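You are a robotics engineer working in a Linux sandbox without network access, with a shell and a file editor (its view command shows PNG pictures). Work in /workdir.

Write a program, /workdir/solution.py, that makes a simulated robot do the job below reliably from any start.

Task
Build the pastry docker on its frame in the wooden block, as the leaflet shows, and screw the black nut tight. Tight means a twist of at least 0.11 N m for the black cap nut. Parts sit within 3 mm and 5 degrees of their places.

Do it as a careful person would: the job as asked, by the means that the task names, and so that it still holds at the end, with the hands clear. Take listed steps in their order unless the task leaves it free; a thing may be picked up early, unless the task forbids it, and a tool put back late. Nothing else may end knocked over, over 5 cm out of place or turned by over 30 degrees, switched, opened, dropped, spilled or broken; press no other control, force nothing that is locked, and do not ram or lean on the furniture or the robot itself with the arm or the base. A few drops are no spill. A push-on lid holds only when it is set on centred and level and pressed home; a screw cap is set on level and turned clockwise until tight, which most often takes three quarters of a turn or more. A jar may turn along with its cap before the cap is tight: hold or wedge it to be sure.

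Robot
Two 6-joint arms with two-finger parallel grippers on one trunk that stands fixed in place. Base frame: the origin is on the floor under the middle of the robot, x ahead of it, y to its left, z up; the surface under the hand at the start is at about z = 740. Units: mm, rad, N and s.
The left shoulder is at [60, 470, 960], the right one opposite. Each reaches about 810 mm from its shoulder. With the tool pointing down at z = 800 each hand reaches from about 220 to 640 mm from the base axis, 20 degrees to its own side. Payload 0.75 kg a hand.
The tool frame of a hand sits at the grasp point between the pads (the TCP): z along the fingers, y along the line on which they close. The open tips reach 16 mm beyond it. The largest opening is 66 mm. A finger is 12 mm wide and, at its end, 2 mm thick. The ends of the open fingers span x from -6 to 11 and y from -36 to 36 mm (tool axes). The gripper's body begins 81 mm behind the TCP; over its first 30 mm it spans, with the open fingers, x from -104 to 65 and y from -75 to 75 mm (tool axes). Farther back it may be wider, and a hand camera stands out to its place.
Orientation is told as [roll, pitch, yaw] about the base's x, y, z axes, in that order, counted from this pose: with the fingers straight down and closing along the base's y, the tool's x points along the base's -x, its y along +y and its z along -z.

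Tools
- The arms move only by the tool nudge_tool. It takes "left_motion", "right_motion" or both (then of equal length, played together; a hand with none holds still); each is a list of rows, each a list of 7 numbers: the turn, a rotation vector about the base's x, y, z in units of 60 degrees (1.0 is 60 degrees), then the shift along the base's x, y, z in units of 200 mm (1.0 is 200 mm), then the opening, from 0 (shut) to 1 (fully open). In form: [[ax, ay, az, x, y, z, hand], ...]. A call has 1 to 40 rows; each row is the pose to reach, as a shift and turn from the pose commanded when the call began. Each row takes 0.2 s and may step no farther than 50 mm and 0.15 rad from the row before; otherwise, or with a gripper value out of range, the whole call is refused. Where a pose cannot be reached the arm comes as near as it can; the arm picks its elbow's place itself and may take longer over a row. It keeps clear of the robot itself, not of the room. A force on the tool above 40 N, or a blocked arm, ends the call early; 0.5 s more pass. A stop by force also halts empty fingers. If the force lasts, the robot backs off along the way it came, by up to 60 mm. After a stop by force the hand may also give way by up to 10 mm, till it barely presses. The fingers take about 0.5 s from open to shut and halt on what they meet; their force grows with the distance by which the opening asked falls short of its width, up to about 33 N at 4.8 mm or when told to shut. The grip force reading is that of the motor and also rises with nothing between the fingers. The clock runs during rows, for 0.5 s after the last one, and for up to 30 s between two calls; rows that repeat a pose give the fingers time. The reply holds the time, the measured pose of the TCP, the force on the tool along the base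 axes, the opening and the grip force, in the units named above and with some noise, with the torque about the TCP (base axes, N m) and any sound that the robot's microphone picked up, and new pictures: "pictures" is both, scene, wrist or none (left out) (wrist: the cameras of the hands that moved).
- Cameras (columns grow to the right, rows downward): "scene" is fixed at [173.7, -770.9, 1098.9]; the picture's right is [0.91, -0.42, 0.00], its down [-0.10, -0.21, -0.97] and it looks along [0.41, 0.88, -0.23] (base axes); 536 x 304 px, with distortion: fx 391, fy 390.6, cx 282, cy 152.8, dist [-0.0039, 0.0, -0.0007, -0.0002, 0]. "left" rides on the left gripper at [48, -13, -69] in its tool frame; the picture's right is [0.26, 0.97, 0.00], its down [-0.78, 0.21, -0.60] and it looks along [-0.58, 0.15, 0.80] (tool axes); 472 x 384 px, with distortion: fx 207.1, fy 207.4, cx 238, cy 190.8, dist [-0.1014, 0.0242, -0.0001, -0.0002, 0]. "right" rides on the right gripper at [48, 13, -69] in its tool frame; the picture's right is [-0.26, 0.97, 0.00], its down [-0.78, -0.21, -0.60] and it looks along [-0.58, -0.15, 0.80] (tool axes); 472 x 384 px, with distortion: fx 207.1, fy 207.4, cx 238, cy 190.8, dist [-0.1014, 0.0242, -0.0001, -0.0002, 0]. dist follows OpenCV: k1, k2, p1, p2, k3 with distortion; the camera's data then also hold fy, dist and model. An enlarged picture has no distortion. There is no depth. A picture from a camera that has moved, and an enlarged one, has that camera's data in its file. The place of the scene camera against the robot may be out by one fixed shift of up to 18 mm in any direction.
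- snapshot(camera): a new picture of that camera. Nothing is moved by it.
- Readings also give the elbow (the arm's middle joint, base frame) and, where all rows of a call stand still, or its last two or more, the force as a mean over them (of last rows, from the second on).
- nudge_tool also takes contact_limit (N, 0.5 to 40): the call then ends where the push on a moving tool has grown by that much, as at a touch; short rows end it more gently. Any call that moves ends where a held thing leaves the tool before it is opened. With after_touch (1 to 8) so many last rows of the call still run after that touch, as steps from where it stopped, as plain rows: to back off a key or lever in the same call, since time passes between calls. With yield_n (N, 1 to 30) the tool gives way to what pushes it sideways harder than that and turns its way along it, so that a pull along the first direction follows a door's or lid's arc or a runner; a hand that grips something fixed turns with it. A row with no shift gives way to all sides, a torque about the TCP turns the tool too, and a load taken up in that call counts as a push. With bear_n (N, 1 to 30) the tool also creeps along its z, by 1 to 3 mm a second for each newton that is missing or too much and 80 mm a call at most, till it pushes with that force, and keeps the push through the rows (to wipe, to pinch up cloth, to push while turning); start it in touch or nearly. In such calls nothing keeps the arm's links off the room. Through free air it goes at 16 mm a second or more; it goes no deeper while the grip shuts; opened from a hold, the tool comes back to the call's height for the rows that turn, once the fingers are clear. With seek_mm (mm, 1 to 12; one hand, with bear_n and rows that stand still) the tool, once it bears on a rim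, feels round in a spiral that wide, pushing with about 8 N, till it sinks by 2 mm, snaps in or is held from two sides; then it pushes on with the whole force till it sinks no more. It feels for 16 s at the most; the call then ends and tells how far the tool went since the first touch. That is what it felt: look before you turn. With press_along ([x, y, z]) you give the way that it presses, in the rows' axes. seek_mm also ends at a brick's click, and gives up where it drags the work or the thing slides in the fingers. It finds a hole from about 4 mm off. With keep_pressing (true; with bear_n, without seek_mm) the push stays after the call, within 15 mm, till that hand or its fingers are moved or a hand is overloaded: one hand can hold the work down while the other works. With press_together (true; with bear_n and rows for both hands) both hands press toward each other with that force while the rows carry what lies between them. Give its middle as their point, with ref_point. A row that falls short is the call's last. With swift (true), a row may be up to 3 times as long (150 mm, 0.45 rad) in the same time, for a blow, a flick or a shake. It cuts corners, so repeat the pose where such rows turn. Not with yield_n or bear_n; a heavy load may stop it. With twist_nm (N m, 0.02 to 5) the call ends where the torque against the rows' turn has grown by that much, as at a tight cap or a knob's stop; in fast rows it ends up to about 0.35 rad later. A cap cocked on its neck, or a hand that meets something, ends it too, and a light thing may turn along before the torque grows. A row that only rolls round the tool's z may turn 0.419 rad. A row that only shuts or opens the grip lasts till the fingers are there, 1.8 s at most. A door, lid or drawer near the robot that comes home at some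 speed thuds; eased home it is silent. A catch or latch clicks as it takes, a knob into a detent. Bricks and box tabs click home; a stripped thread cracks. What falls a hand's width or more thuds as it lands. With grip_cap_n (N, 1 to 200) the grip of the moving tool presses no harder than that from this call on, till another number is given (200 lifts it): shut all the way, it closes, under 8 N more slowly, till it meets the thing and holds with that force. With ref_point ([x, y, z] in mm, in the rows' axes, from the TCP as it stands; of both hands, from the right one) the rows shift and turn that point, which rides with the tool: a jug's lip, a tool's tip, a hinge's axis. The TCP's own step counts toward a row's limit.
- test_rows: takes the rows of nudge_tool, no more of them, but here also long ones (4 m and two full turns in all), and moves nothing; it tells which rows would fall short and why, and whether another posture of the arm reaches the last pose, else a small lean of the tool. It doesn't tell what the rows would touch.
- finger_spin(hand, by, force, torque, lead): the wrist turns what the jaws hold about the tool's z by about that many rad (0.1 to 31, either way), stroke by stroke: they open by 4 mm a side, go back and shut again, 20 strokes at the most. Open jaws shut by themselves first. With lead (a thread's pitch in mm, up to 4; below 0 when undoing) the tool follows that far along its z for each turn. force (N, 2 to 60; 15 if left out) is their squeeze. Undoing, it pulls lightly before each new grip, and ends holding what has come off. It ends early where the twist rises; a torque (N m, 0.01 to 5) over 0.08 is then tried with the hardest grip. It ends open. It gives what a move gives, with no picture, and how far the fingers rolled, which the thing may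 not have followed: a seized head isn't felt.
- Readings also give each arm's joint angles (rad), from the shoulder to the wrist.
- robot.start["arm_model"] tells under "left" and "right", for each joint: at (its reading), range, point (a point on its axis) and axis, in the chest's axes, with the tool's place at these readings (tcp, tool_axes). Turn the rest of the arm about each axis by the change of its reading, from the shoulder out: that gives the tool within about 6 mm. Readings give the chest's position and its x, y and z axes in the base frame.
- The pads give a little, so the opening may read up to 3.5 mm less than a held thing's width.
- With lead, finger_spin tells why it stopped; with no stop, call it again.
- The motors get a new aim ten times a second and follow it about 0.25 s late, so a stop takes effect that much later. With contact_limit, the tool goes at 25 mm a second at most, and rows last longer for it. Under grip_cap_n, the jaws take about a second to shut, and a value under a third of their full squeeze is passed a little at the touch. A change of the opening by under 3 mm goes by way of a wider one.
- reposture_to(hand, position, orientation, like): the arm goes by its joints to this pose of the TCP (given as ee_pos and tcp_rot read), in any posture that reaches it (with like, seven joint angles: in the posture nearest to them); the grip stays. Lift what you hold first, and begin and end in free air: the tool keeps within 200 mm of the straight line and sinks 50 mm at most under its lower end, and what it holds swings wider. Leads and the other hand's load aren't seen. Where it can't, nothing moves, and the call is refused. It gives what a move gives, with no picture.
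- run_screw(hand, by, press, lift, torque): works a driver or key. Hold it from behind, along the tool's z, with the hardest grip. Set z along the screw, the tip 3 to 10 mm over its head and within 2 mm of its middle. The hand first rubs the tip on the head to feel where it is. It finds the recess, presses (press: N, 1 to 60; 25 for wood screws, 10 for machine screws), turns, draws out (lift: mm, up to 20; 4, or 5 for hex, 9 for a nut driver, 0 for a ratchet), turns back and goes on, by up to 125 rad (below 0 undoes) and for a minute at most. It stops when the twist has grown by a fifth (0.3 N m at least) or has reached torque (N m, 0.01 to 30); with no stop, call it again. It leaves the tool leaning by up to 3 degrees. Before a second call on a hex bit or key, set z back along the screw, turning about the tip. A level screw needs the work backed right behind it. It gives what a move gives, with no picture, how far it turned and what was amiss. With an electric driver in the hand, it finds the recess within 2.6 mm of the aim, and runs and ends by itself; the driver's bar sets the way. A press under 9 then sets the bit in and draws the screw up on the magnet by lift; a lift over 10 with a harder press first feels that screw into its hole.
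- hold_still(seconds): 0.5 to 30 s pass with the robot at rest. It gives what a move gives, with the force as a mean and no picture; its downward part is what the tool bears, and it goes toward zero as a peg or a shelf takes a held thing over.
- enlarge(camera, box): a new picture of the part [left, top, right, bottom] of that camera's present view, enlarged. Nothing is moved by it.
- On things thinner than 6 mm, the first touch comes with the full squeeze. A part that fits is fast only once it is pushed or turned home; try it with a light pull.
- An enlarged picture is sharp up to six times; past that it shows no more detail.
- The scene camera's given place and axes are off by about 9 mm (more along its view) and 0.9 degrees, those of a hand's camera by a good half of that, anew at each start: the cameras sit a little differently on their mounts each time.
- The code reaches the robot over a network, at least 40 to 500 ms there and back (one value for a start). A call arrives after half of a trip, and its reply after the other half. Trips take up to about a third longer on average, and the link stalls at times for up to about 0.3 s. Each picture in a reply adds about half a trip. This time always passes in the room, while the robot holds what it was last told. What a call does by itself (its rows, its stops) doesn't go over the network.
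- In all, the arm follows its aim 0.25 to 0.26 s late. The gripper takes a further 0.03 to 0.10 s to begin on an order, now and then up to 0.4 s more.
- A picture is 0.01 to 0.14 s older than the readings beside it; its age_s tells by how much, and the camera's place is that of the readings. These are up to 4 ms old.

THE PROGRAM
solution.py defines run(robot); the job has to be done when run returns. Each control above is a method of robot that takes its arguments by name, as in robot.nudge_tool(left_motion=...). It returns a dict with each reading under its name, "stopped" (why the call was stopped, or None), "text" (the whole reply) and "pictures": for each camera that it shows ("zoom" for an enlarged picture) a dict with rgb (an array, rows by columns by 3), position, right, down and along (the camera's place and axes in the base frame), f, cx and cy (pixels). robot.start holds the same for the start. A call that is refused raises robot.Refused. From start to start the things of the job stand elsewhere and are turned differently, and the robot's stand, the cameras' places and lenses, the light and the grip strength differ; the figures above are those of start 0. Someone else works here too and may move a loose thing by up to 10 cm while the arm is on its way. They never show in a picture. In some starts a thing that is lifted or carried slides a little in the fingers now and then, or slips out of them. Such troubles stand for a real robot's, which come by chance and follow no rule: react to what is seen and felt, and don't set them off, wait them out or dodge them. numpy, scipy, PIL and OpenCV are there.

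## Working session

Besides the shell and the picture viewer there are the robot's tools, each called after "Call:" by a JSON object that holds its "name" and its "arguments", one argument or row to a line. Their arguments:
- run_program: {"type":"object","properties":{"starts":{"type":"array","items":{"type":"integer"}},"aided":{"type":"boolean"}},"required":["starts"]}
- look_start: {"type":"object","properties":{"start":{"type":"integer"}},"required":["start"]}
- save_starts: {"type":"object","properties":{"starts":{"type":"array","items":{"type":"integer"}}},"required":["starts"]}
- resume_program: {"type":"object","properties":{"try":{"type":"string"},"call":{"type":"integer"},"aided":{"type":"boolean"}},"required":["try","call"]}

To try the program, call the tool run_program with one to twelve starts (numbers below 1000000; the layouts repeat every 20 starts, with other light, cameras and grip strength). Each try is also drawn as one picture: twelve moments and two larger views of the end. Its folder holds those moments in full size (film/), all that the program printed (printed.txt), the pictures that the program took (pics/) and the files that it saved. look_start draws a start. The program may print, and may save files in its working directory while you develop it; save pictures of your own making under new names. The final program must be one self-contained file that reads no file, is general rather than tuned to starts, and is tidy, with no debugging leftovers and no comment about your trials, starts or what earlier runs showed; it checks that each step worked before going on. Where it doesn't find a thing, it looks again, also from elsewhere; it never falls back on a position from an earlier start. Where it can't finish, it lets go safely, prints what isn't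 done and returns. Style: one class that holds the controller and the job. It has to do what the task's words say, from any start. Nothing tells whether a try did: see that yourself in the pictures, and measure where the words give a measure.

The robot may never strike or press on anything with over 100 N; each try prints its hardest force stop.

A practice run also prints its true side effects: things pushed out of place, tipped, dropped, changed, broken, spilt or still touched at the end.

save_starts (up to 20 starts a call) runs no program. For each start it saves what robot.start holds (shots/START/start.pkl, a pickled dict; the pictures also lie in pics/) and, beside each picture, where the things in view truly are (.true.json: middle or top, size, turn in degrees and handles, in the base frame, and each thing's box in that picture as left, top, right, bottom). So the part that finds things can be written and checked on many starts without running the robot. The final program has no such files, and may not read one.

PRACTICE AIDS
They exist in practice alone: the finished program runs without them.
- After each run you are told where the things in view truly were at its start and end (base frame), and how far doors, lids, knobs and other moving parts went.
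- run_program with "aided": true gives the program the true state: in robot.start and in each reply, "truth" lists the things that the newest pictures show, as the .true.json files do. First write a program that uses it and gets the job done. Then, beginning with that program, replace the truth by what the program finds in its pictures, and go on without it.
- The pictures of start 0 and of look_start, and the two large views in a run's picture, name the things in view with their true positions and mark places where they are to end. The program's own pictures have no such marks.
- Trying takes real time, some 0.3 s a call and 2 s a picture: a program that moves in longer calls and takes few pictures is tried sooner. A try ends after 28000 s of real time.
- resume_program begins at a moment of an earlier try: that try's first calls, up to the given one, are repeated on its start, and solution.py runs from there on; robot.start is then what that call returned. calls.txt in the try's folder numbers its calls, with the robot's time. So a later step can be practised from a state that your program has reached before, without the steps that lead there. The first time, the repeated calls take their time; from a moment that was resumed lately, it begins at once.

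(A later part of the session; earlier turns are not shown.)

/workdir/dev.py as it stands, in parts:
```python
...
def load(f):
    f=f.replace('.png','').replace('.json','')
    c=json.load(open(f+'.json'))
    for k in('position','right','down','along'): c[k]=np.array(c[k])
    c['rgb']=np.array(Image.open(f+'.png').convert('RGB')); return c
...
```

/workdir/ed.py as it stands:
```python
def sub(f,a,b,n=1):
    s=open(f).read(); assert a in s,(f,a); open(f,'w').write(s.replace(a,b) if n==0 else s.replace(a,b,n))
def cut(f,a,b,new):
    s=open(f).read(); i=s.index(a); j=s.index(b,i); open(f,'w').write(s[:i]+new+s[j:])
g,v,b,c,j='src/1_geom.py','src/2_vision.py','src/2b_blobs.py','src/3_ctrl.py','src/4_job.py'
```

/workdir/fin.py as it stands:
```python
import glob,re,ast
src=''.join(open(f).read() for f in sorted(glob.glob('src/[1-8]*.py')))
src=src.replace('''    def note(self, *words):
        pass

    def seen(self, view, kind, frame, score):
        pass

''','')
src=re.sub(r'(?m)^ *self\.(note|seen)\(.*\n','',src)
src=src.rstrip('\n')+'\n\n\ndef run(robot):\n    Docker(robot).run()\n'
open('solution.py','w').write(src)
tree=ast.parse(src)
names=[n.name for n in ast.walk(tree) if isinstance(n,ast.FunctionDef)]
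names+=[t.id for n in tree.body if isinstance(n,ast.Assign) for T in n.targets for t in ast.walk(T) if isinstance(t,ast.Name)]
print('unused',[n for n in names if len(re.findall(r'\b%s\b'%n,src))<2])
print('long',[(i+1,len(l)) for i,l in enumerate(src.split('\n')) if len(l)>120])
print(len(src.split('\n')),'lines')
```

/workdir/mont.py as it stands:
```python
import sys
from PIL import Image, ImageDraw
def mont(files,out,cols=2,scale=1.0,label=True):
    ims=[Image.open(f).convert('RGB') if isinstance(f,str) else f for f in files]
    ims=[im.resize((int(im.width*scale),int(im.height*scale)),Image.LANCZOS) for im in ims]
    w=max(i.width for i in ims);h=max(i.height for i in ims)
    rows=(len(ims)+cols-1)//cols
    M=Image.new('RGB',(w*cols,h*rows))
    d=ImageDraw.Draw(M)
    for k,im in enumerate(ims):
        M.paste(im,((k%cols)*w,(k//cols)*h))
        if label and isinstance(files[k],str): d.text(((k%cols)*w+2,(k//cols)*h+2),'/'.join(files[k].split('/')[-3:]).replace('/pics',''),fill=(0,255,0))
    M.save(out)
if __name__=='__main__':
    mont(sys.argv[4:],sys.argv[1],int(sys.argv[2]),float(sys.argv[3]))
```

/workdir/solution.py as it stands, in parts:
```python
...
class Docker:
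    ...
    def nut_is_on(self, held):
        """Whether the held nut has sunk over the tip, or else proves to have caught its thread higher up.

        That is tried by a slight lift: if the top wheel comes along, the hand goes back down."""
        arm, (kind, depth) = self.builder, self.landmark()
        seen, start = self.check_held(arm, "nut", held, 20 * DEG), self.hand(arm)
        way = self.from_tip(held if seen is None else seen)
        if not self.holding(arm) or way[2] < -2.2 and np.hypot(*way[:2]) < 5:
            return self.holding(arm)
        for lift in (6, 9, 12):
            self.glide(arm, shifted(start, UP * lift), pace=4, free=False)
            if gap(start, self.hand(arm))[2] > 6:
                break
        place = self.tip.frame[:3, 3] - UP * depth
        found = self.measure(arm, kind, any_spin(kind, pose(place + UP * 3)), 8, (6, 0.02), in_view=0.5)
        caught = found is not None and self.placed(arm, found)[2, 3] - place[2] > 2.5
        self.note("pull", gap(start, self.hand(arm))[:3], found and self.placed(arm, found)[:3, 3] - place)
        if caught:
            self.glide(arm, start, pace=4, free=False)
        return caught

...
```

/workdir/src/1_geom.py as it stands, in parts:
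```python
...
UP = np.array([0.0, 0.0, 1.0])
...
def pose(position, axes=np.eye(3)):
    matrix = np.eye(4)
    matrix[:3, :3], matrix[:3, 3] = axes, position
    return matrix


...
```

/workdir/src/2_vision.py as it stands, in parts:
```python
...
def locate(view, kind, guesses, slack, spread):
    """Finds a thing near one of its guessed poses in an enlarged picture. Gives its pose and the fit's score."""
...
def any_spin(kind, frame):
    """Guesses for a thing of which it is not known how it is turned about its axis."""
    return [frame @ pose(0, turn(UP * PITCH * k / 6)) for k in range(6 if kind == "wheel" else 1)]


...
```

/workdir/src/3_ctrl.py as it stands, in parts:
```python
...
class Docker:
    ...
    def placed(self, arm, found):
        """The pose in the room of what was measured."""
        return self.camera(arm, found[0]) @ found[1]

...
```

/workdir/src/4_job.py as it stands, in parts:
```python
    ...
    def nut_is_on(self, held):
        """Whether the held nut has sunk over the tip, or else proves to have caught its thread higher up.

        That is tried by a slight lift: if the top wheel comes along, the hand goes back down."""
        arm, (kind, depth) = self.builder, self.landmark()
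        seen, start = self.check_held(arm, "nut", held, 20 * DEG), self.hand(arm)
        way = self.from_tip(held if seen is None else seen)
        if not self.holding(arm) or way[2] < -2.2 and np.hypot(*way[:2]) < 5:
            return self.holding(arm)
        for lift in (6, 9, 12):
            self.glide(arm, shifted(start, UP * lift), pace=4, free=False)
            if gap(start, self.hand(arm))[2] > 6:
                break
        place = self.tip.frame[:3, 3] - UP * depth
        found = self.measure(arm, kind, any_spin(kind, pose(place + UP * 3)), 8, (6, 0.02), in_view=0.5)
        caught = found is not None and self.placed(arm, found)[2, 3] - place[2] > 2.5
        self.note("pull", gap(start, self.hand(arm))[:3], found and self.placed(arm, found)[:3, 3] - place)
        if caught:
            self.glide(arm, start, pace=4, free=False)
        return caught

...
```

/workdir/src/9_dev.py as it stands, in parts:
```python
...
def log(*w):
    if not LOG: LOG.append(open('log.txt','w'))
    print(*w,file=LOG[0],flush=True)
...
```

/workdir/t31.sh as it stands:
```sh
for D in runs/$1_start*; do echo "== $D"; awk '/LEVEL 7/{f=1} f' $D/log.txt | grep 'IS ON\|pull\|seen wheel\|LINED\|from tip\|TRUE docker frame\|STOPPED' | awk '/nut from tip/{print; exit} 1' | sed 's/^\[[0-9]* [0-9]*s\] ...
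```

Call:
{"name": "run_program", "arguments": {
  "starts": [11,12,16,17,18,19],
  "aided": true
}}

```text
start 11: the program ran to its end; ended at 890 s after 450 calls; force stops 0; side effects: none; picture: runs/034_start11/film.png
truly, at the start (base frame, mm): spiked wheel middle [508.0, 210.0, 754.0], turned -90.0 degrees; red spacer middle [638.0, -201.0, 754.0], turned -96.0 degrees; spiked wheel middle [522.0, -200.0, 754.0], turned -84.0 degrees; red spacer middle [621.0, 205.0, 754.0], turned -90.0 degrees; spiked wheel middle [616.0, 292.0, 754.0], turned -70.0 degrees; red spacer middle [508.0, -287.0, 754.0], turned -96.0 degrees; spiked wheel middle [619.0, -290.0, 754.0], turned -89.0 degrees; black cap nut middle [511.0, 298.0, 757.0], turned -90.0 degrees; docker frame middle [536.0, -13.0, 817.0], turned -90.0 degrees; wooden assembly block middle [536.0, 0.0, 783.0], turned -90.0 degrees; yellow cutting board middle [573.0, -245.0, 744.0], turned -96.0 degrees
truly, at the end (base frame, mm): spiked wheel middle [536.0, 65.0, 789.0], turned -121.0 degrees; spiked wheel middle [537.0, 65.0, 829.0], turned -90.0 degrees; red spacer middle [536.0, 65.0, 799.0], turned -125.0 degrees; spiked wheel middle [536.0, 65.0, 809.0], turned -120.0 degrees; spiked wheel middle [538.0, 65.0, 849.0], turned -59.0 degrees; black cap nut middle [538.0, 65.0, 864.0], turned -97.0 degrees; yellow cutting board middle [566.0, 250.0, 744.0], turned -90.0 degrees; yellow cutting board middle [572.0, -243.0, 744.0], turned -96.0 degrees; docker frame middle [536.0, -14.0, 817.0], turned -90.0 degrees; wooden assembly block middle [536.0, -1.0, 783.0], turned -89.0 degrees
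The nut bears a twist of 0.20 N m.
The docker is built and its nut is tight.

start 12: the program ran to its end; ended at 901 s after 480 calls; force stops 0; side effects: none; picture: runs/034_start12/film.png
truly, at the start (base frame, mm): spiked wheel middle [508.0, 210.0, 754.0], turned -90.0 degrees; red spacer middle [625.0, -179.0, 754.0], turned -88.0 degrees; spiked wheel middle [510.0, -193.0, 754.0], turned -76.0 degrees; red spacer middle [621.0, 205.0, 754.0], turned -90.0 degrees; spiked wheel middle [616.0, 292.0, 754.0], turned -70.0 degrees; red spacer middle [509.0, -281.0, 754.0], turned -88.0 degrees; spiked wheel middle [618.0, -269.0, 754.0], turned -81.0 degrees; black cap nut middle [511.0, 298.0, 757.0], turned -90.0 degrees; docker frame middle [536.0, -13.0, 817.0], turned -90.0 degrees; yellow cutting board middle [567.0, -231.0, 744.0], turned -88.0 degrees; wooden assembly block middle [536.0, 0.0, 783.0], turned -90.0 degrees
truly, at the end (base frame, mm): spiked wheel middle [539.0, 64.0, 789.0], turned -121.0 degrees; spiked wheel middle [539.0, 64.0, 829.0], turned -62.0 degrees; red spacer middle [539.0, 64.0, 799.0], turned -122.0 degrees; spiked wheel middle [539.0, 64.0, 809.0], turned -119.0 degrees; spiked wheel middle [540.0, 64.0, 849.0], turned -32.0 degrees; black cap nut middle [540.0, 65.0, 864.0], turned -97.0 degrees; yellow cutting board middle [565.0, 247.0, 744.0], turned -91.0 degrees; yellow cutting board middle [567.0, -231.0, 744.0], turned -88.0 degrees; docker frame middle [536.0, -14.0, 817.0], turned -92.0 degrees
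The nut bears a twist of 0.29 N m.
The docker is built and its nut is tight.

start 16: the program ran to its end; ended at 939 s after 456 calls; force stops 0; side effects: none; picture: runs/034_start16/film.png
truly, at the start (base frame, mm): spiked wheel middle [508.0, 210.0, 754.0], turned -90.0 degrees; red spacer middle [635.0, -203.0, 754.0], turned -94.0 degrees; spiked wheel middle [520.0, -205.0, 754.0], turned -82.0 degrees; red spacer middle [621.0, 205.0, 754.0], turned -90.0 degrees; spiked wheel middle [616.0, 292.0, 754.0], turned -70.0 degrees; red spacer middle [509.0, -292.0, 754.0], turned -94.0 degrees; spiked wheel middle [619.0, -292.0, 754.0], turned -87.0 degrees; black cap nut middle [511.0, 298.0, 757.0], turned -90.0 degrees; docker frame middle [536.0, -13.0, 817.0], turned -90.0 degrees; wooden assembly block middle [536.0, 0.0, 783.0], turned -90.0 degrees; yellow cutting board middle [566.0, 250.0, 744.0], turned -90.0 degrees; yellow cutting board middle [572.0, -248.0, 744.0], turned -94.0 degrees
truly, at the end (base frame, mm): spiked wheel middle [539.0, 58.0, 789.0], turned -123.0 degrees; red spacer middle [539.0, 58.0, 839.0], turned -68.0 degrees; spiked wheel middle [539.0, 58.0, 829.0], turned -62.0 degrees; red spacer middle [539.0, 58.0, 799.0], turned -136.0 degrees; spiked wheel middle [539.0, 58.0, 809.0], turned -122.0 degrees; red spacer middle [539.0, 58.0, 819.0], turned -62.0 degrees; spiked wheel middle [539.0, 58.0, 849.0], turned -34.0 degrees; black cap nut middle [539.0, 59.0, 864.0], turned -98.0 degrees; yellow cutting board middle [566.0, 250.0, 744.0], turned -90.0 degrees; yellow cutting board middle [572.0, -248.0, 744.0], turned -94.0 degrees; docker frame middle [534.0, -20.0, 817.0], turned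 -94.0 degrees; wooden assembly block middle [535.0, -7.0, 783.0], turned -93.0 degrees
The nut bears a twist of 0.21 N m.
The docker is built and its nut is tight.

start 17: the program ran to its end; ended at 1221 s after 630 calls; force stops 0; side effects: docker frame tipped; picture: runs/034_start17/film.png
truly, at the start (base frame, mm): spiked wheel middle [508.0, 210.0, 754.0], turned -90.0 degrees; red spacer middle [629.0, -202.0, 754.0], turned -88.0 degrees; spiked wheel middle [515.0, -216.0, 754.0], turned -76.0 degrees; red spacer middle [621.0, 205.0, 754.0], turned -90.0 degrees; spiked wheel middle [616.0, 292.0, 754.0], turned -70.0 degrees; red spacer middle [513.0, -304.0, 754.0], turned -88.0 degrees; spiked wheel middle [622.0, -293.0, 754.0], turned -81.0 degrees; black cap nut middle [511.0, 298.0, 757.0], turned -90.0 degrees; docker frame middle [536.0, -13.0, 817.0], turned -90.0 degrees; yellow cutting board middle [566.0, 250.0, 744.0], turned -90.0 degrees; yellow cutting board middle [571.0, -254.0, 744.0], turned -88.0 degrees; wooden assembly block middle [536.0, 0.0, 783.0], turned -90.0 degrees
truly, at the end (base frame, mm): spiked wheel middle [448.0, -81.0, 765.0], turned 101.0 degrees; red spacer middle [394.0, -79.0, 765.0], turned 90.0 degrees; spiked wheel middle [384.0, -79.0, 765.0], turned 66.0 degrees; red spacer middle [437.0, -81.0, 764.0], turned 88.0 degrees; spiked wheel middle [427.0, -80.0, 765.0], turned -99.0 degrees; red spacer middle [416.0, -80.0, 764.0], turned 87.0 degrees; spiked wheel middle [404.0, -80.0, 765.0], turned 84.0 degrees; black cap nut middle [368.0, -78.0, 765.0], turned 88.0 degrees; yellow cutting board middle [566.0, 250.0, 744.0], turned -90.0 degrees; yellow cutting board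 middle [571.0, -254.0, 744.0], turned -88.0 degrees; docker frame middle [424.0, -2.0, 758.0], turned 88.0 degrees; wooden assembly block middle [537.0, 1.0, 783.0], turned -91.0 degrees
Not done: a nut could not be picked up. Still to fit: nut.

start 18: the program ran to its end; ended at 882 s after 455 calls; force stops 0; side effects: none; picture: runs/034_start18/film.png
truly, at the start (base frame, mm): spiked wheel middle [508.0, 210.0, 754.0], turned -94.0 degrees; red spacer middle [625.0, -179.0, 754.0], turned -86.0 degrees; spiked wheel middle [511.0, -196.0, 754.0], turned -74.0 degrees; red spacer middle [620.0, 197.0, 754.0], turned -94.0 degrees; spiked wheel middle [621.0, 284.0, 754.0], turned -74.0 degrees; red spacer middle [511.0, -285.0, 754.0], turned -86.0 degrees; spiked wheel middle [621.0, -270.0, 754.0], turned -79.0 degrees; black cap nut middle [516.0, 297.0, 757.0], turned -94.0 degrees; docker frame middle [536.0, -13.0, 817.0], turned -90.0 degrees; wooden assembly block middle [536.0, 0.0, 783.0], turned -90.0 degrees; yellow cutting board middle [568.0, 246.0, 744.0], turned -94.0 degrees
truly, at the end (base frame, mm): spiked wheel middle [538.0, 63.0, 789.0], turned -120.0 degrees; spiked wheel middle [539.0, 62.0, 829.0], turned -89.0 degrees; red spacer middle [538.0, 62.0, 799.0], turned -130.0 degrees; spiked wheel middle [538.0, 62.0, 809.0], turned -121.0 degrees; spiked wheel middle [539.0, 62.0, 849.0], turned -31.0 degrees; black cap nut middle [539.0, 62.0, 864.0], turned -101.0 degrees; yellow cutting board middle [568.0, 246.0, 744.0], turned -94.0 degrees; yellow cutting board middle [568.0, -232.0, 744.0], turned -86.0 degrees; docker frame middle [537.0, -17.0, 817.0], turned -91.0 degrees
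The nut bears a twist of 0.21 N m.
The docker is built and its nut is tight.

start 19: the program ran to its end; ended at 900 s after 454 calls; force stops 0; side effects: none; picture: runs/034_start19/film.png
truly, at the start (base frame, mm): spiked wheel middle [508.0, 202.0, 754.0], turned -91.0 degrees; red spacer middle [626.0, -200.0, 754.0], turned -90.0 degrees; spiked wheel middle [511.0, -210.0, 754.0], turned -78.0 degrees; red spacer middle [621.0, 196.0, 754.0], turned -91.0 degrees; spiked wheel middle [617.0, 283.0, 754.0], turned -71.0 degrees; red spacer middle [506.0, -298.0, 754.0], turned -90.0 degrees; spiked wheel middle [616.0, -290.0, 754.0], turned -83.0 degrees; black cap nut middle [512.0, 290.0, 757.0], turned -91.0 degrees; docker frame middle [536.0, -13.0, 817.0], turned -90.0 degrees; wooden assembly block middle [536.0, 0.0, 783.0], turned -90.0 degrees; yellow cutting board middle [567.0, 241.0, 744.0], turned -91.0 degrees; yellow cutting board middle [566.0, -250.0, 744.0], turned -90.0 degrees
truly, at the end (base frame, mm): spiked wheel middle [538.0, 63.0, 789.0], turned -124.0 degrees; red spacer middle [539.0, 62.0, 839.0], turned -64.0 degrees; spiked wheel middle [539.0, 62.0, 829.0], turned -93.0 degrees; red spacer middle [538.0, 63.0, 799.0], turned -132.0 degrees; spiked wheel middle [539.0, 62.0, 809.0], turned -125.0 degrees; spiked wheel middle [539.0, 62.0, 849.0], turned -34.0 degrees; black cap nut middle [539.0, 63.0, 864.0], turned -100.0 degrees; yellow cutting board middle [566.0, -250.0, 744.0], turned -90.0 degrees; yellow cutting board middle [565.0, 238.0, 744.0], turned -91.0 degrees; docker frame middle [533.0, -16.0, 817.0], turned -94.0 degrees; wooden assembly block middle [534.0, -3.0, 783.0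], turned -94.0 degrees
The nut bears a twist of 0.26 N m.
The docker is built and its nut is tight.
```

```bash
cd /workdir; bash t31.sh 034
```

```text
== runs/034_start11
W 0.72 LINED z817 tilt 1  [-0.79 -1.17 4.18] [-2.07 1.19 0.75] [ 1.54 -2.14 6.79] [ 0.31 -0.3 3.65] [ 2.43 -1.05 -1.1 ] [ 0.45 0.44 -3.83] [ 0.78 0.23 -4.08] W 0.4 pull [-1.49 1.72 5.48] [-0.61 1.38 5.33] IS ON True z817 tilt 0  [ 1.05 0.56 -4.05] W 0.44 pull [-1.01 0.77 8.17] [-0.23 -0.23 7.99] IS ON True z817 tilt 0  nut from tip [-1.2 -0.81 -2.38] 

== runs/034_start12
W 0.65 LINED z817 tilt 1  [-0.61 0.83 1.76] [0.2 0.66 1.89] [ 1.7 -0.99 1.18] [ 1.81 -1.02 1.24] [ 1.98 -1.09 0.98] W 0.51 pull [0.35 1.33 6.78] [-1.15 0.27 0.03] IS ON False z817 tilt 1  W 0.66 LINED z817 tilt 1  [ 0.05 -0.05 2.59] [ 2.09 -0.75 -0.45] [-0.28 0.32 -2.94] [-0.5 0.57 -2.83] W 0.37 pull [-1.29 0.81 4.97] [-1.09 1.06 5.11] IS ON True z817 tilt 2  [ 0.26 0.23 -3.42] W 0.3 pull [-0.54 0.77 6.6 ] [ 0.32 -1.34 5.17] IS ON True z817 tilt 1  nut from tip [-2.04 -0.73 -2.24] 

== runs/034_start16
W 0.7 LINED z817 tilt 1  [-0.76 0.51 2.01] [ 0.64 -0.95 3.23] [-0.01 -0.3 3.22] [ 1.67 -1. -0.25] [ 1.22 -0.38 -2.95] [ 0.24 0.09 -2.45] W 0.51 pull [-0.35 -0.83 7.19] [-0.54 -0.37 -0.12] IS ON False z817 tilt 1  W 0.73 LINED z817 tilt 1  [0.09 0.87 3.3 ] [ 1.32 0.25 -2.88] [ 0.84 0.43 -2.82] W 0.41 pull [-1.42 0.12 6.77] [ 1.13 -0.09 6.69] IS ON True z817 tilt 2  [ 0.42 0.24 -3.22] W 0.37 pull [-1.11 0.98 6.06] [0.27 0.13 5.93] IS ON True z817 tilt 1  nut from tip [-0.99 -1.53 -2.52] 

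== runs/034_start17
W 0.68 LINED z817 tilt 1  [-0.25 0.43 4.65] [ 0.41 -0.8 -3.07] [-0.21 -0.41 -2.75] W 0.22 pull [-0.75 -0.09 5.71] [ 0.89 -1.04 5.04] IS ON True z817 tilt 1  [-0.08 -0.1 -2.73] W 0.18 pull [-0.41 0.26 6.3 ] None IS ON False z822 tilt 1  LINED z855 tilt 1  [-0.65 0.57 6.38] [ 4.15 -1.7 6.5 ] [ 3.92 -0.89 6.07] [ 3.59 -0.57 6.09] W 0.2 pull [ 0.46 -1.85 8.57] [ 1.03 -0.67 -5.04] IS ON False z833 tilt 1  LINED z848 tilt 4  [ 1.93 -1.9 6.47] [ 1.88 -1.58 6.27] [ 1.79 -1.44 6.15] [ 1.52 -1.39 6.27] [ 1.69 -1.23 6.06] [ 4.75 -2.44 6.32] [ 0.57 -0.5 6.11] [ 1.12 -0.54 5.81] W 0.26 pull [-0.06 0.64 7.49] [ 3.03 -1.2 -4.45] IS ON False z833 tilt 0  LINED z851 tilt 3  [ 1.51 -1.7 5.97] [-0.23 0.03 6.01] [ 3.08 -0.87 5.81] [ 4. -0.74 5.68] [ 3.33 -0.18 5.9 ] W 0.28 pull [-1.8 2.36 3.35] [ 2.26 2.46 -9.17] IS ON False z827 tilt 3  LINED z851 tilt 5  

== runs/034_start18
W 0.7 LINED z817 tilt 0  [-0.09 -1.36 3.26] [ 1.06 -1.42 3.86] [0.32 0.56 2.18] [ 1.9 -0.24 -0.3 ] [ 2.87 -0.96 -0.27] [ 2.48 -1.09 -3.51] W 0.55 pull [-0.11 -0.76 12. ] [ 0.26 0.16 -0.25] IS ON False z817 tilt 1  W 0.69 LINED z817 tilt 1  [ 0.69 -0.11 1.6 ] [ 0.53 -0.41 -3.3 ] [ 0.32 -0.68 -3.19] W 0.51 pull [-0.87 0.58 8.28] [-0.96 -0.11 0.08] IS ON False z817 tilt 0  W 0.68 LINED z817 tilt 0  [-0.65 -0.83 2.88] [-1.47 0.86 1.08] [-0.5 0.39 2.79] [ 0.02 0.41 -3.01] [ 0.27 -0.87 -3.34] W 0.33 pull [0.36 0.73 7.78] [ 1.96 -1.75 5.88] IS ON True z817 tilt 1  nut from tip [-0.18 -2.58 -2.24] 

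== runs/034_start19
W 0.62 LINED z817 tilt 1  [ 0.05 -0.66 4.62] [ 0.52 0.02 -4.09] [-0.68 0.66 -3.31] W 0.45 pull [0.13 0.35 6.48] [-0.4 0.33 -0.71] IS ON False z817 tilt 1  W 0.67 LINED z817 tilt 1  [0.51 0.24 3.48] [ 0.57 0.13 -4.04] [-0.97 0.95 -3.04] W 0.49 pull [-0.41 0.08 9.09] [-0.68 -0.72 -0.45] IS ON False z817 tilt 0  W 0.65 LINED z817 tilt 0  [-0.07 0.23 3.16] [ 0.47 0.26 -4.03] [ 0.92 0.45 -3.84] W 0.31 pull [-0.62 0.33 6.05] [ 1.59 -2.67 4.38] IS ON True z817 tilt 1  nut from tip [ 0.28 -1.45 -2.36] 
```

```bash
cd /workdir; for n in 17 19 12; do awk '/LEVEL 7/{f=1} f' runs/034_start$n/log.txt | grep  'pull' | head -2 | sed 's/^\[\([0-9]*\).*/\1/' | while read k; do ls runs/034_start$n/fit_${k}_wheel.jpg; done; done > l.txt; python mont.py m.png 3 0.8 $(cat l.txt); cat l.txt
```

```text
runs/034_start17/fit_361_wheel.jpg
runs/034_start17/fit_368_wheel.jpg
runs/034_start19/fit_305_wheel.jpg
runs/034_start19/fit_317_wheel.jpg
runs/034_start12/fit_315_wheel.jpg
runs/034_start12/fit_328_wheel.jpg
```

View /workdir/m.png

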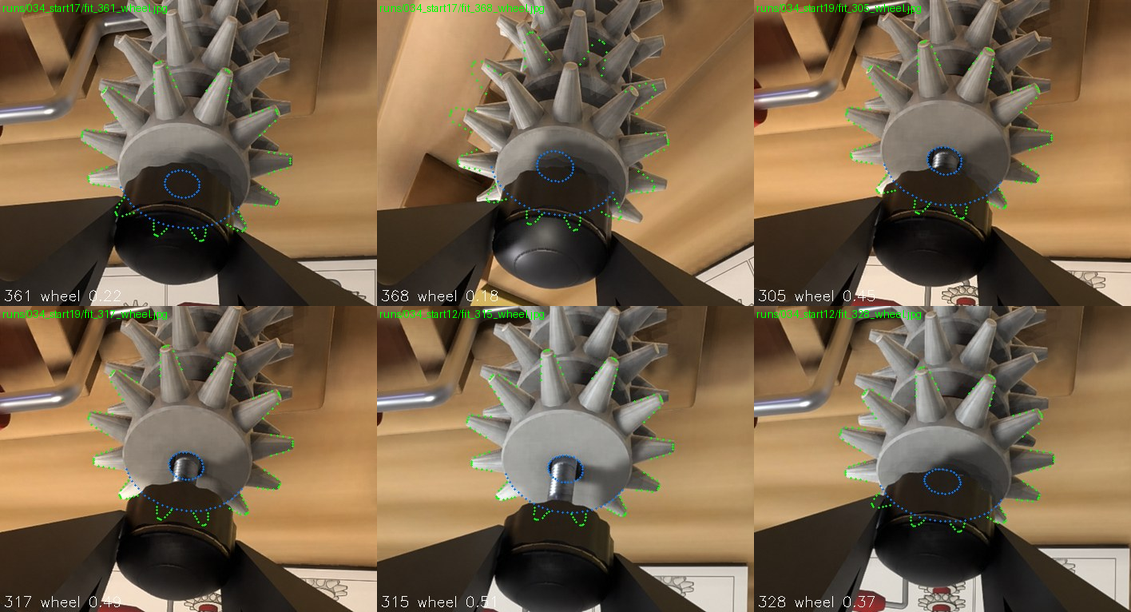

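```bash
cd /workdir; python - <<'E'
from ed import *
sub(j,'''        That is tried by a slight lift: if the top wheel comes along, the hand goes back down."""''','''        That is tried by a slight lift. Unless the top wheel is seen to stay behind, the hand goes back down."""''')
sub(j,'''any_spin(kind, pose(place + UP * 3)), 8, (6, 0.02), in_view=0.5)
        caught = found is not None and self.placed(arm, found)[2, 3] - place[2] > 2.5
''','''any_spin(kind, pose(place)), 5, (6, 0.02), in_view=0.7)
        caught = found is None or abs(self.placed(arm, found)[2, 3] - place[2]) > 2.2
''')
E
cat > t32.py <<'E'
from t12 import *
from PIL import Image
import re
np.set_printoptions(precision=2,suppress=True)
for D in sorted(glob.glob('runs/034_start*')):
    F={f['n']:f for f in pickle.load(open(D+'/log.pkl','rb'))['fits']}
    tipz=None
    lines=open(D+'/log.txt').read().split('LEVEL 7')[1].split('\n')
    for l in lines:
        m=re.match(r'\[(\d+) ',l)
        if not m: continue
        n=int(m[1])
        if 'tip rise' in l: place=F[n]['frame'][:3,3]
        if ' pull ' in l:
            f=F[n]; v=SimpleNamespace(rgb=np.float32(Image.open(D+'/raw_%03d.png'%n).convert('RGB')),frame=f['cam'],f=f['f'],centre=f['centre'],k1=0,k2=0)
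            out=[]
            for gain,blur in ((1,0),(.6,1.2)):
                w=SimpleNamespace(**{**vars(v),'rgb':np.float32((cv2.GaussianBlur(v.rgb,(0,0),blur) if blur else v.rgb)*gain+np.random.randn(*v.rgb.shape)*3*(gain<1))})
                fr,s=locate(w,'wheel',any_spin('wheel',pose(place)),5,(6,.02)); out.append((round(fr[2,3]-place[2],1).item(),round(s,2)))
            print(D[-2:],n,'was',round(f['frame'][2,3]-place[2],1),round(f['score'],2),'now',out)
E
python t32.py
```

```text
11 315 was 5.3 0.4 now [(5.4, 0.38), (5.1, 0.33)]
11 322 was 8.0 0.44 now [(8.0, 0.45), (7.7, 0.35)]
12 315 was 0.0 0.51 now [(0.3, 0.52), (-0.0, 0.47)]
12 328 was 5.1 0.37 now [(5.1, 0.34), (-1.5, 0.33)]
12 335 was 5.2 0.3 now [(6.6, 0.33), (5.4, 0.3)]
16 313 was -0.1 0.51 now [(-0.0, 0.56), (-1.3, 0.41)]
16 325 was 6.7 0.41 now [(-13.0, 0.18), (-7.4, 0.28)]
16 332 was 5.9 0.37 now [(5.9, 0.36), (2.9, 0.33)]
17 361 was 5.0 0.22 now [(0.8, 0.18), (3.3, 0.26)]
17 368 was 4.4 0.18 now [(2.8, 0.18), (4.8, 0.27)]
17 381 was -5.0 0.2 now [(-2.9, 0.16), (-1.3, 0.24)]
17 398 was -4.5 0.26 now [(-4.5, 0.26), (-5.6, 0.32)]
17 413 was -9.2 0.28 now [(-11.2, 0.24), (-9.5, 0.3)]
18 304 was -0.3 0.55 now [(-0.2, 0.56), (-0.3, 0.46)]
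18 315 was 0.1 0.51 now [(0.1, 0.51), (-0.9, 0.43)]
18 329 was 5.9 0.33 now [(7.0, 0.15), (2.8, 0.24)]
19 305 was -0.7 0.45 now [(-0.7, 0.45), (-1.2, 0.39)]
19 317 was -0.4 0.49 now [(-0.5, 0.48), (-1.1, 0.37)]
19 330 was 4.4 0.31 now [(6.1, 0.33), (3.3, 0.32)]
```

```bash
cd /workdir; sed -i "s/any_spin('wheel',pose(place)),5,(6,.02)); out.append((round(fr\[2,3\]-place\[2\],1).item(),round(s,2)))/any_spin('wheel',pose(place+UP*3)),8,(6,.02)); out.append((round(np.linalg.norm(fr[:3,3]-place),1).item(),round(s,2)))/; s/((1,0),(.6,1.2))/((1,0),(.6,1.2),(.8,.8),(.5,1.5))/" t32.py; python t32.py
```

```text
11 315 was 5.3 0.4 now [(5.6, 0.38), (4.9, 0.35), (5.5, 0.4), (4.8, 0.34)]
11 322 was 8.0 0.44 now [(7.9, 0.39), (7.1, 0.33), (6.2, 0.3), (7.0, 0.32)]
12 315 was 0.0 0.51 now [(0.8, 0.5), (0.4, 0.43), (0.6, 0.49), (0.7, 0.41)]
12 328 was 5.1 0.37 now [(5.3, 0.39), (4.9, 0.31), (5.2, 0.39), (4.6, 0.32)]
12 335 was 5.2 0.3 now [(5.7, 0.26), (7.2, 0.28), (5.9, 0.3), (6.3, 0.32)]
16 313 was -0.1 0.51 now [(1.0, 0.53), (1.3, 0.44), (0.9, 0.51), (0.8, 0.46)]
16 325 was 6.7 0.41 now [(6.7, 0.4), (6.5, 0.37), (6.8, 0.38), (6.0, 0.36)]
16 332 was 5.9 0.37 now [(5.9, 0.35), (5.9, 0.32), (5.6, 0.34), (5.2, 0.32)]
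17 361 was 5.0 0.22 now [(8.5, 0.19), (4.9, 0.29), (5.0, 0.22), (7.2, 0.32)]
17 368 was 4.4 0.18 now [(13.4, 0.24), (12.2, 0.26), (2.9, 0.24), (13.1, 0.32)]
17 381 was -5.0 0.2 now [(5.6, 0.23), (5.1, 0.28), (5.4, 0.24), (4.8, 0.31)]
17 398 was -4.5 0.26 now [(5.7, 0.24), (5.3, 0.27), (6.2, 0.27), (6.9, 0.33)]
17 413 was -9.2 0.28 now [(9.8, 0.26), (10.9, 0.29), (8.6, 0.27), (11.0, 0.28)]
18 304 was -0.3 0.55 now [(0.6, 0.55), (1.0, 0.47), (0.9, 0.5), (1.6, 0.37)]
18 315 was 0.1 0.51 now [(0.8, 0.51), (1.0, 0.45), (0.8, 0.5), (0.7, 0.36)]
18 329 was 5.9 0.33 now [(6.2, 0.31), (6.2, 0.31), (6.5, 0.32), (6.4, 0.33)]
19 305 was -0.7 0.45 now [(1.1, 0.45), (1.5, 0.41), (1.3, 0.42), (2.0, 0.4)]
19 317 was -0.4 0.49 now [(0.8, 0.49), (1.6, 0.4), (1.7, 0.38), (1.9, 0.36)]
19 330 was 4.4 0.31 now [(5.3, 0.29), (5.3, 0.32), (5.3, 0.33), (6.0, 0.33)]
```

```bash
cd /workdir; python - <<'E'
from ed import *
sub(j,'''any_spin(kind, pose(place)), 5, (6, 0.02), in_view=0.7)
        caught = found is None or abs(self.placed(arm, found)[2, 3] - place[2]) > 2.2
''','''any_spin(kind, pose(place + UP * 3)), 8, (6, 0.02), in_view=0.8)
        caught = found is None or np.linalg.norm(self.placed(arm, found)[:3, 3] - place) > 3.3
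''')
sub(j,"for lift in (6, 9, 12):","for lift in (7, 10, 13):")
E
python fin.py; cp solution.py final_035.py; sed -n '/def nut_is_on/,/def regrip_nut/p' solution.py
```

```text
unused ['__init__']
long []
1298 lines
    def nut_is_on(self, held):
        """Whether the held nut has sunk over the tip, or else proves to have caught its thread higher up.

        That is tried by a slight lift. Unless the top wheel is seen to stay behind, the hand goes back down."""
        arm, (kind, depth) = self.builder, self.landmark()
        seen, start = self.check_held(arm, "nut", held, 20 * DEG), self.hand(arm)
        way = self.from_tip(held if seen is None else seen)
        if not self.holding(arm) or way[2] < -2.2 and np.hypot(*way[:2]) < 5:
            return self.holding(arm)
        for lift in (7, 10, 13):
            self.glide(arm, shifted(start, UP * lift), pace=4, free=False)
            if gap(start, self.hand(arm))[2] > 6:
                break
        place = self.tip.frame[:3, 3] - UP * depth
        found = self.measure(arm, kind, any_spin(kind, pose(place + UP * 3)), 8, (6, 0.02), in_view=0.8)
        caught = found is None or np.linalg.norm(self.placed(arm, found)[:3, 3] - place) > 3.3
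        if caught:
            self.glide(arm, start, pace=4, free=False)
        return caught

    def start_nut(self, held):
        """Sets the held nut on the tip and gives it a first stroke under a light push. Tells whether it is on."""
        arm = self.builder
        for attempt in range(8):
            held = self.line_up("nut", held, attempt > 0)
            if held is None:
                break
            if (self.slip_on(held, 2.0) or self.nut_is_on(held)) and self.holding(arm):
                place = self.tip.frame[:3, 3] - UP * (NUT_SET_ON + 4)
                self.glide(arm, self.holding_at(held, place, self.axle_heading("nut") - 45 * DEG), pace=14, free=False)
                if self.nut_is_on(held):
                    return True
        return False

    def regrip_nut(self, place, side, force):
```

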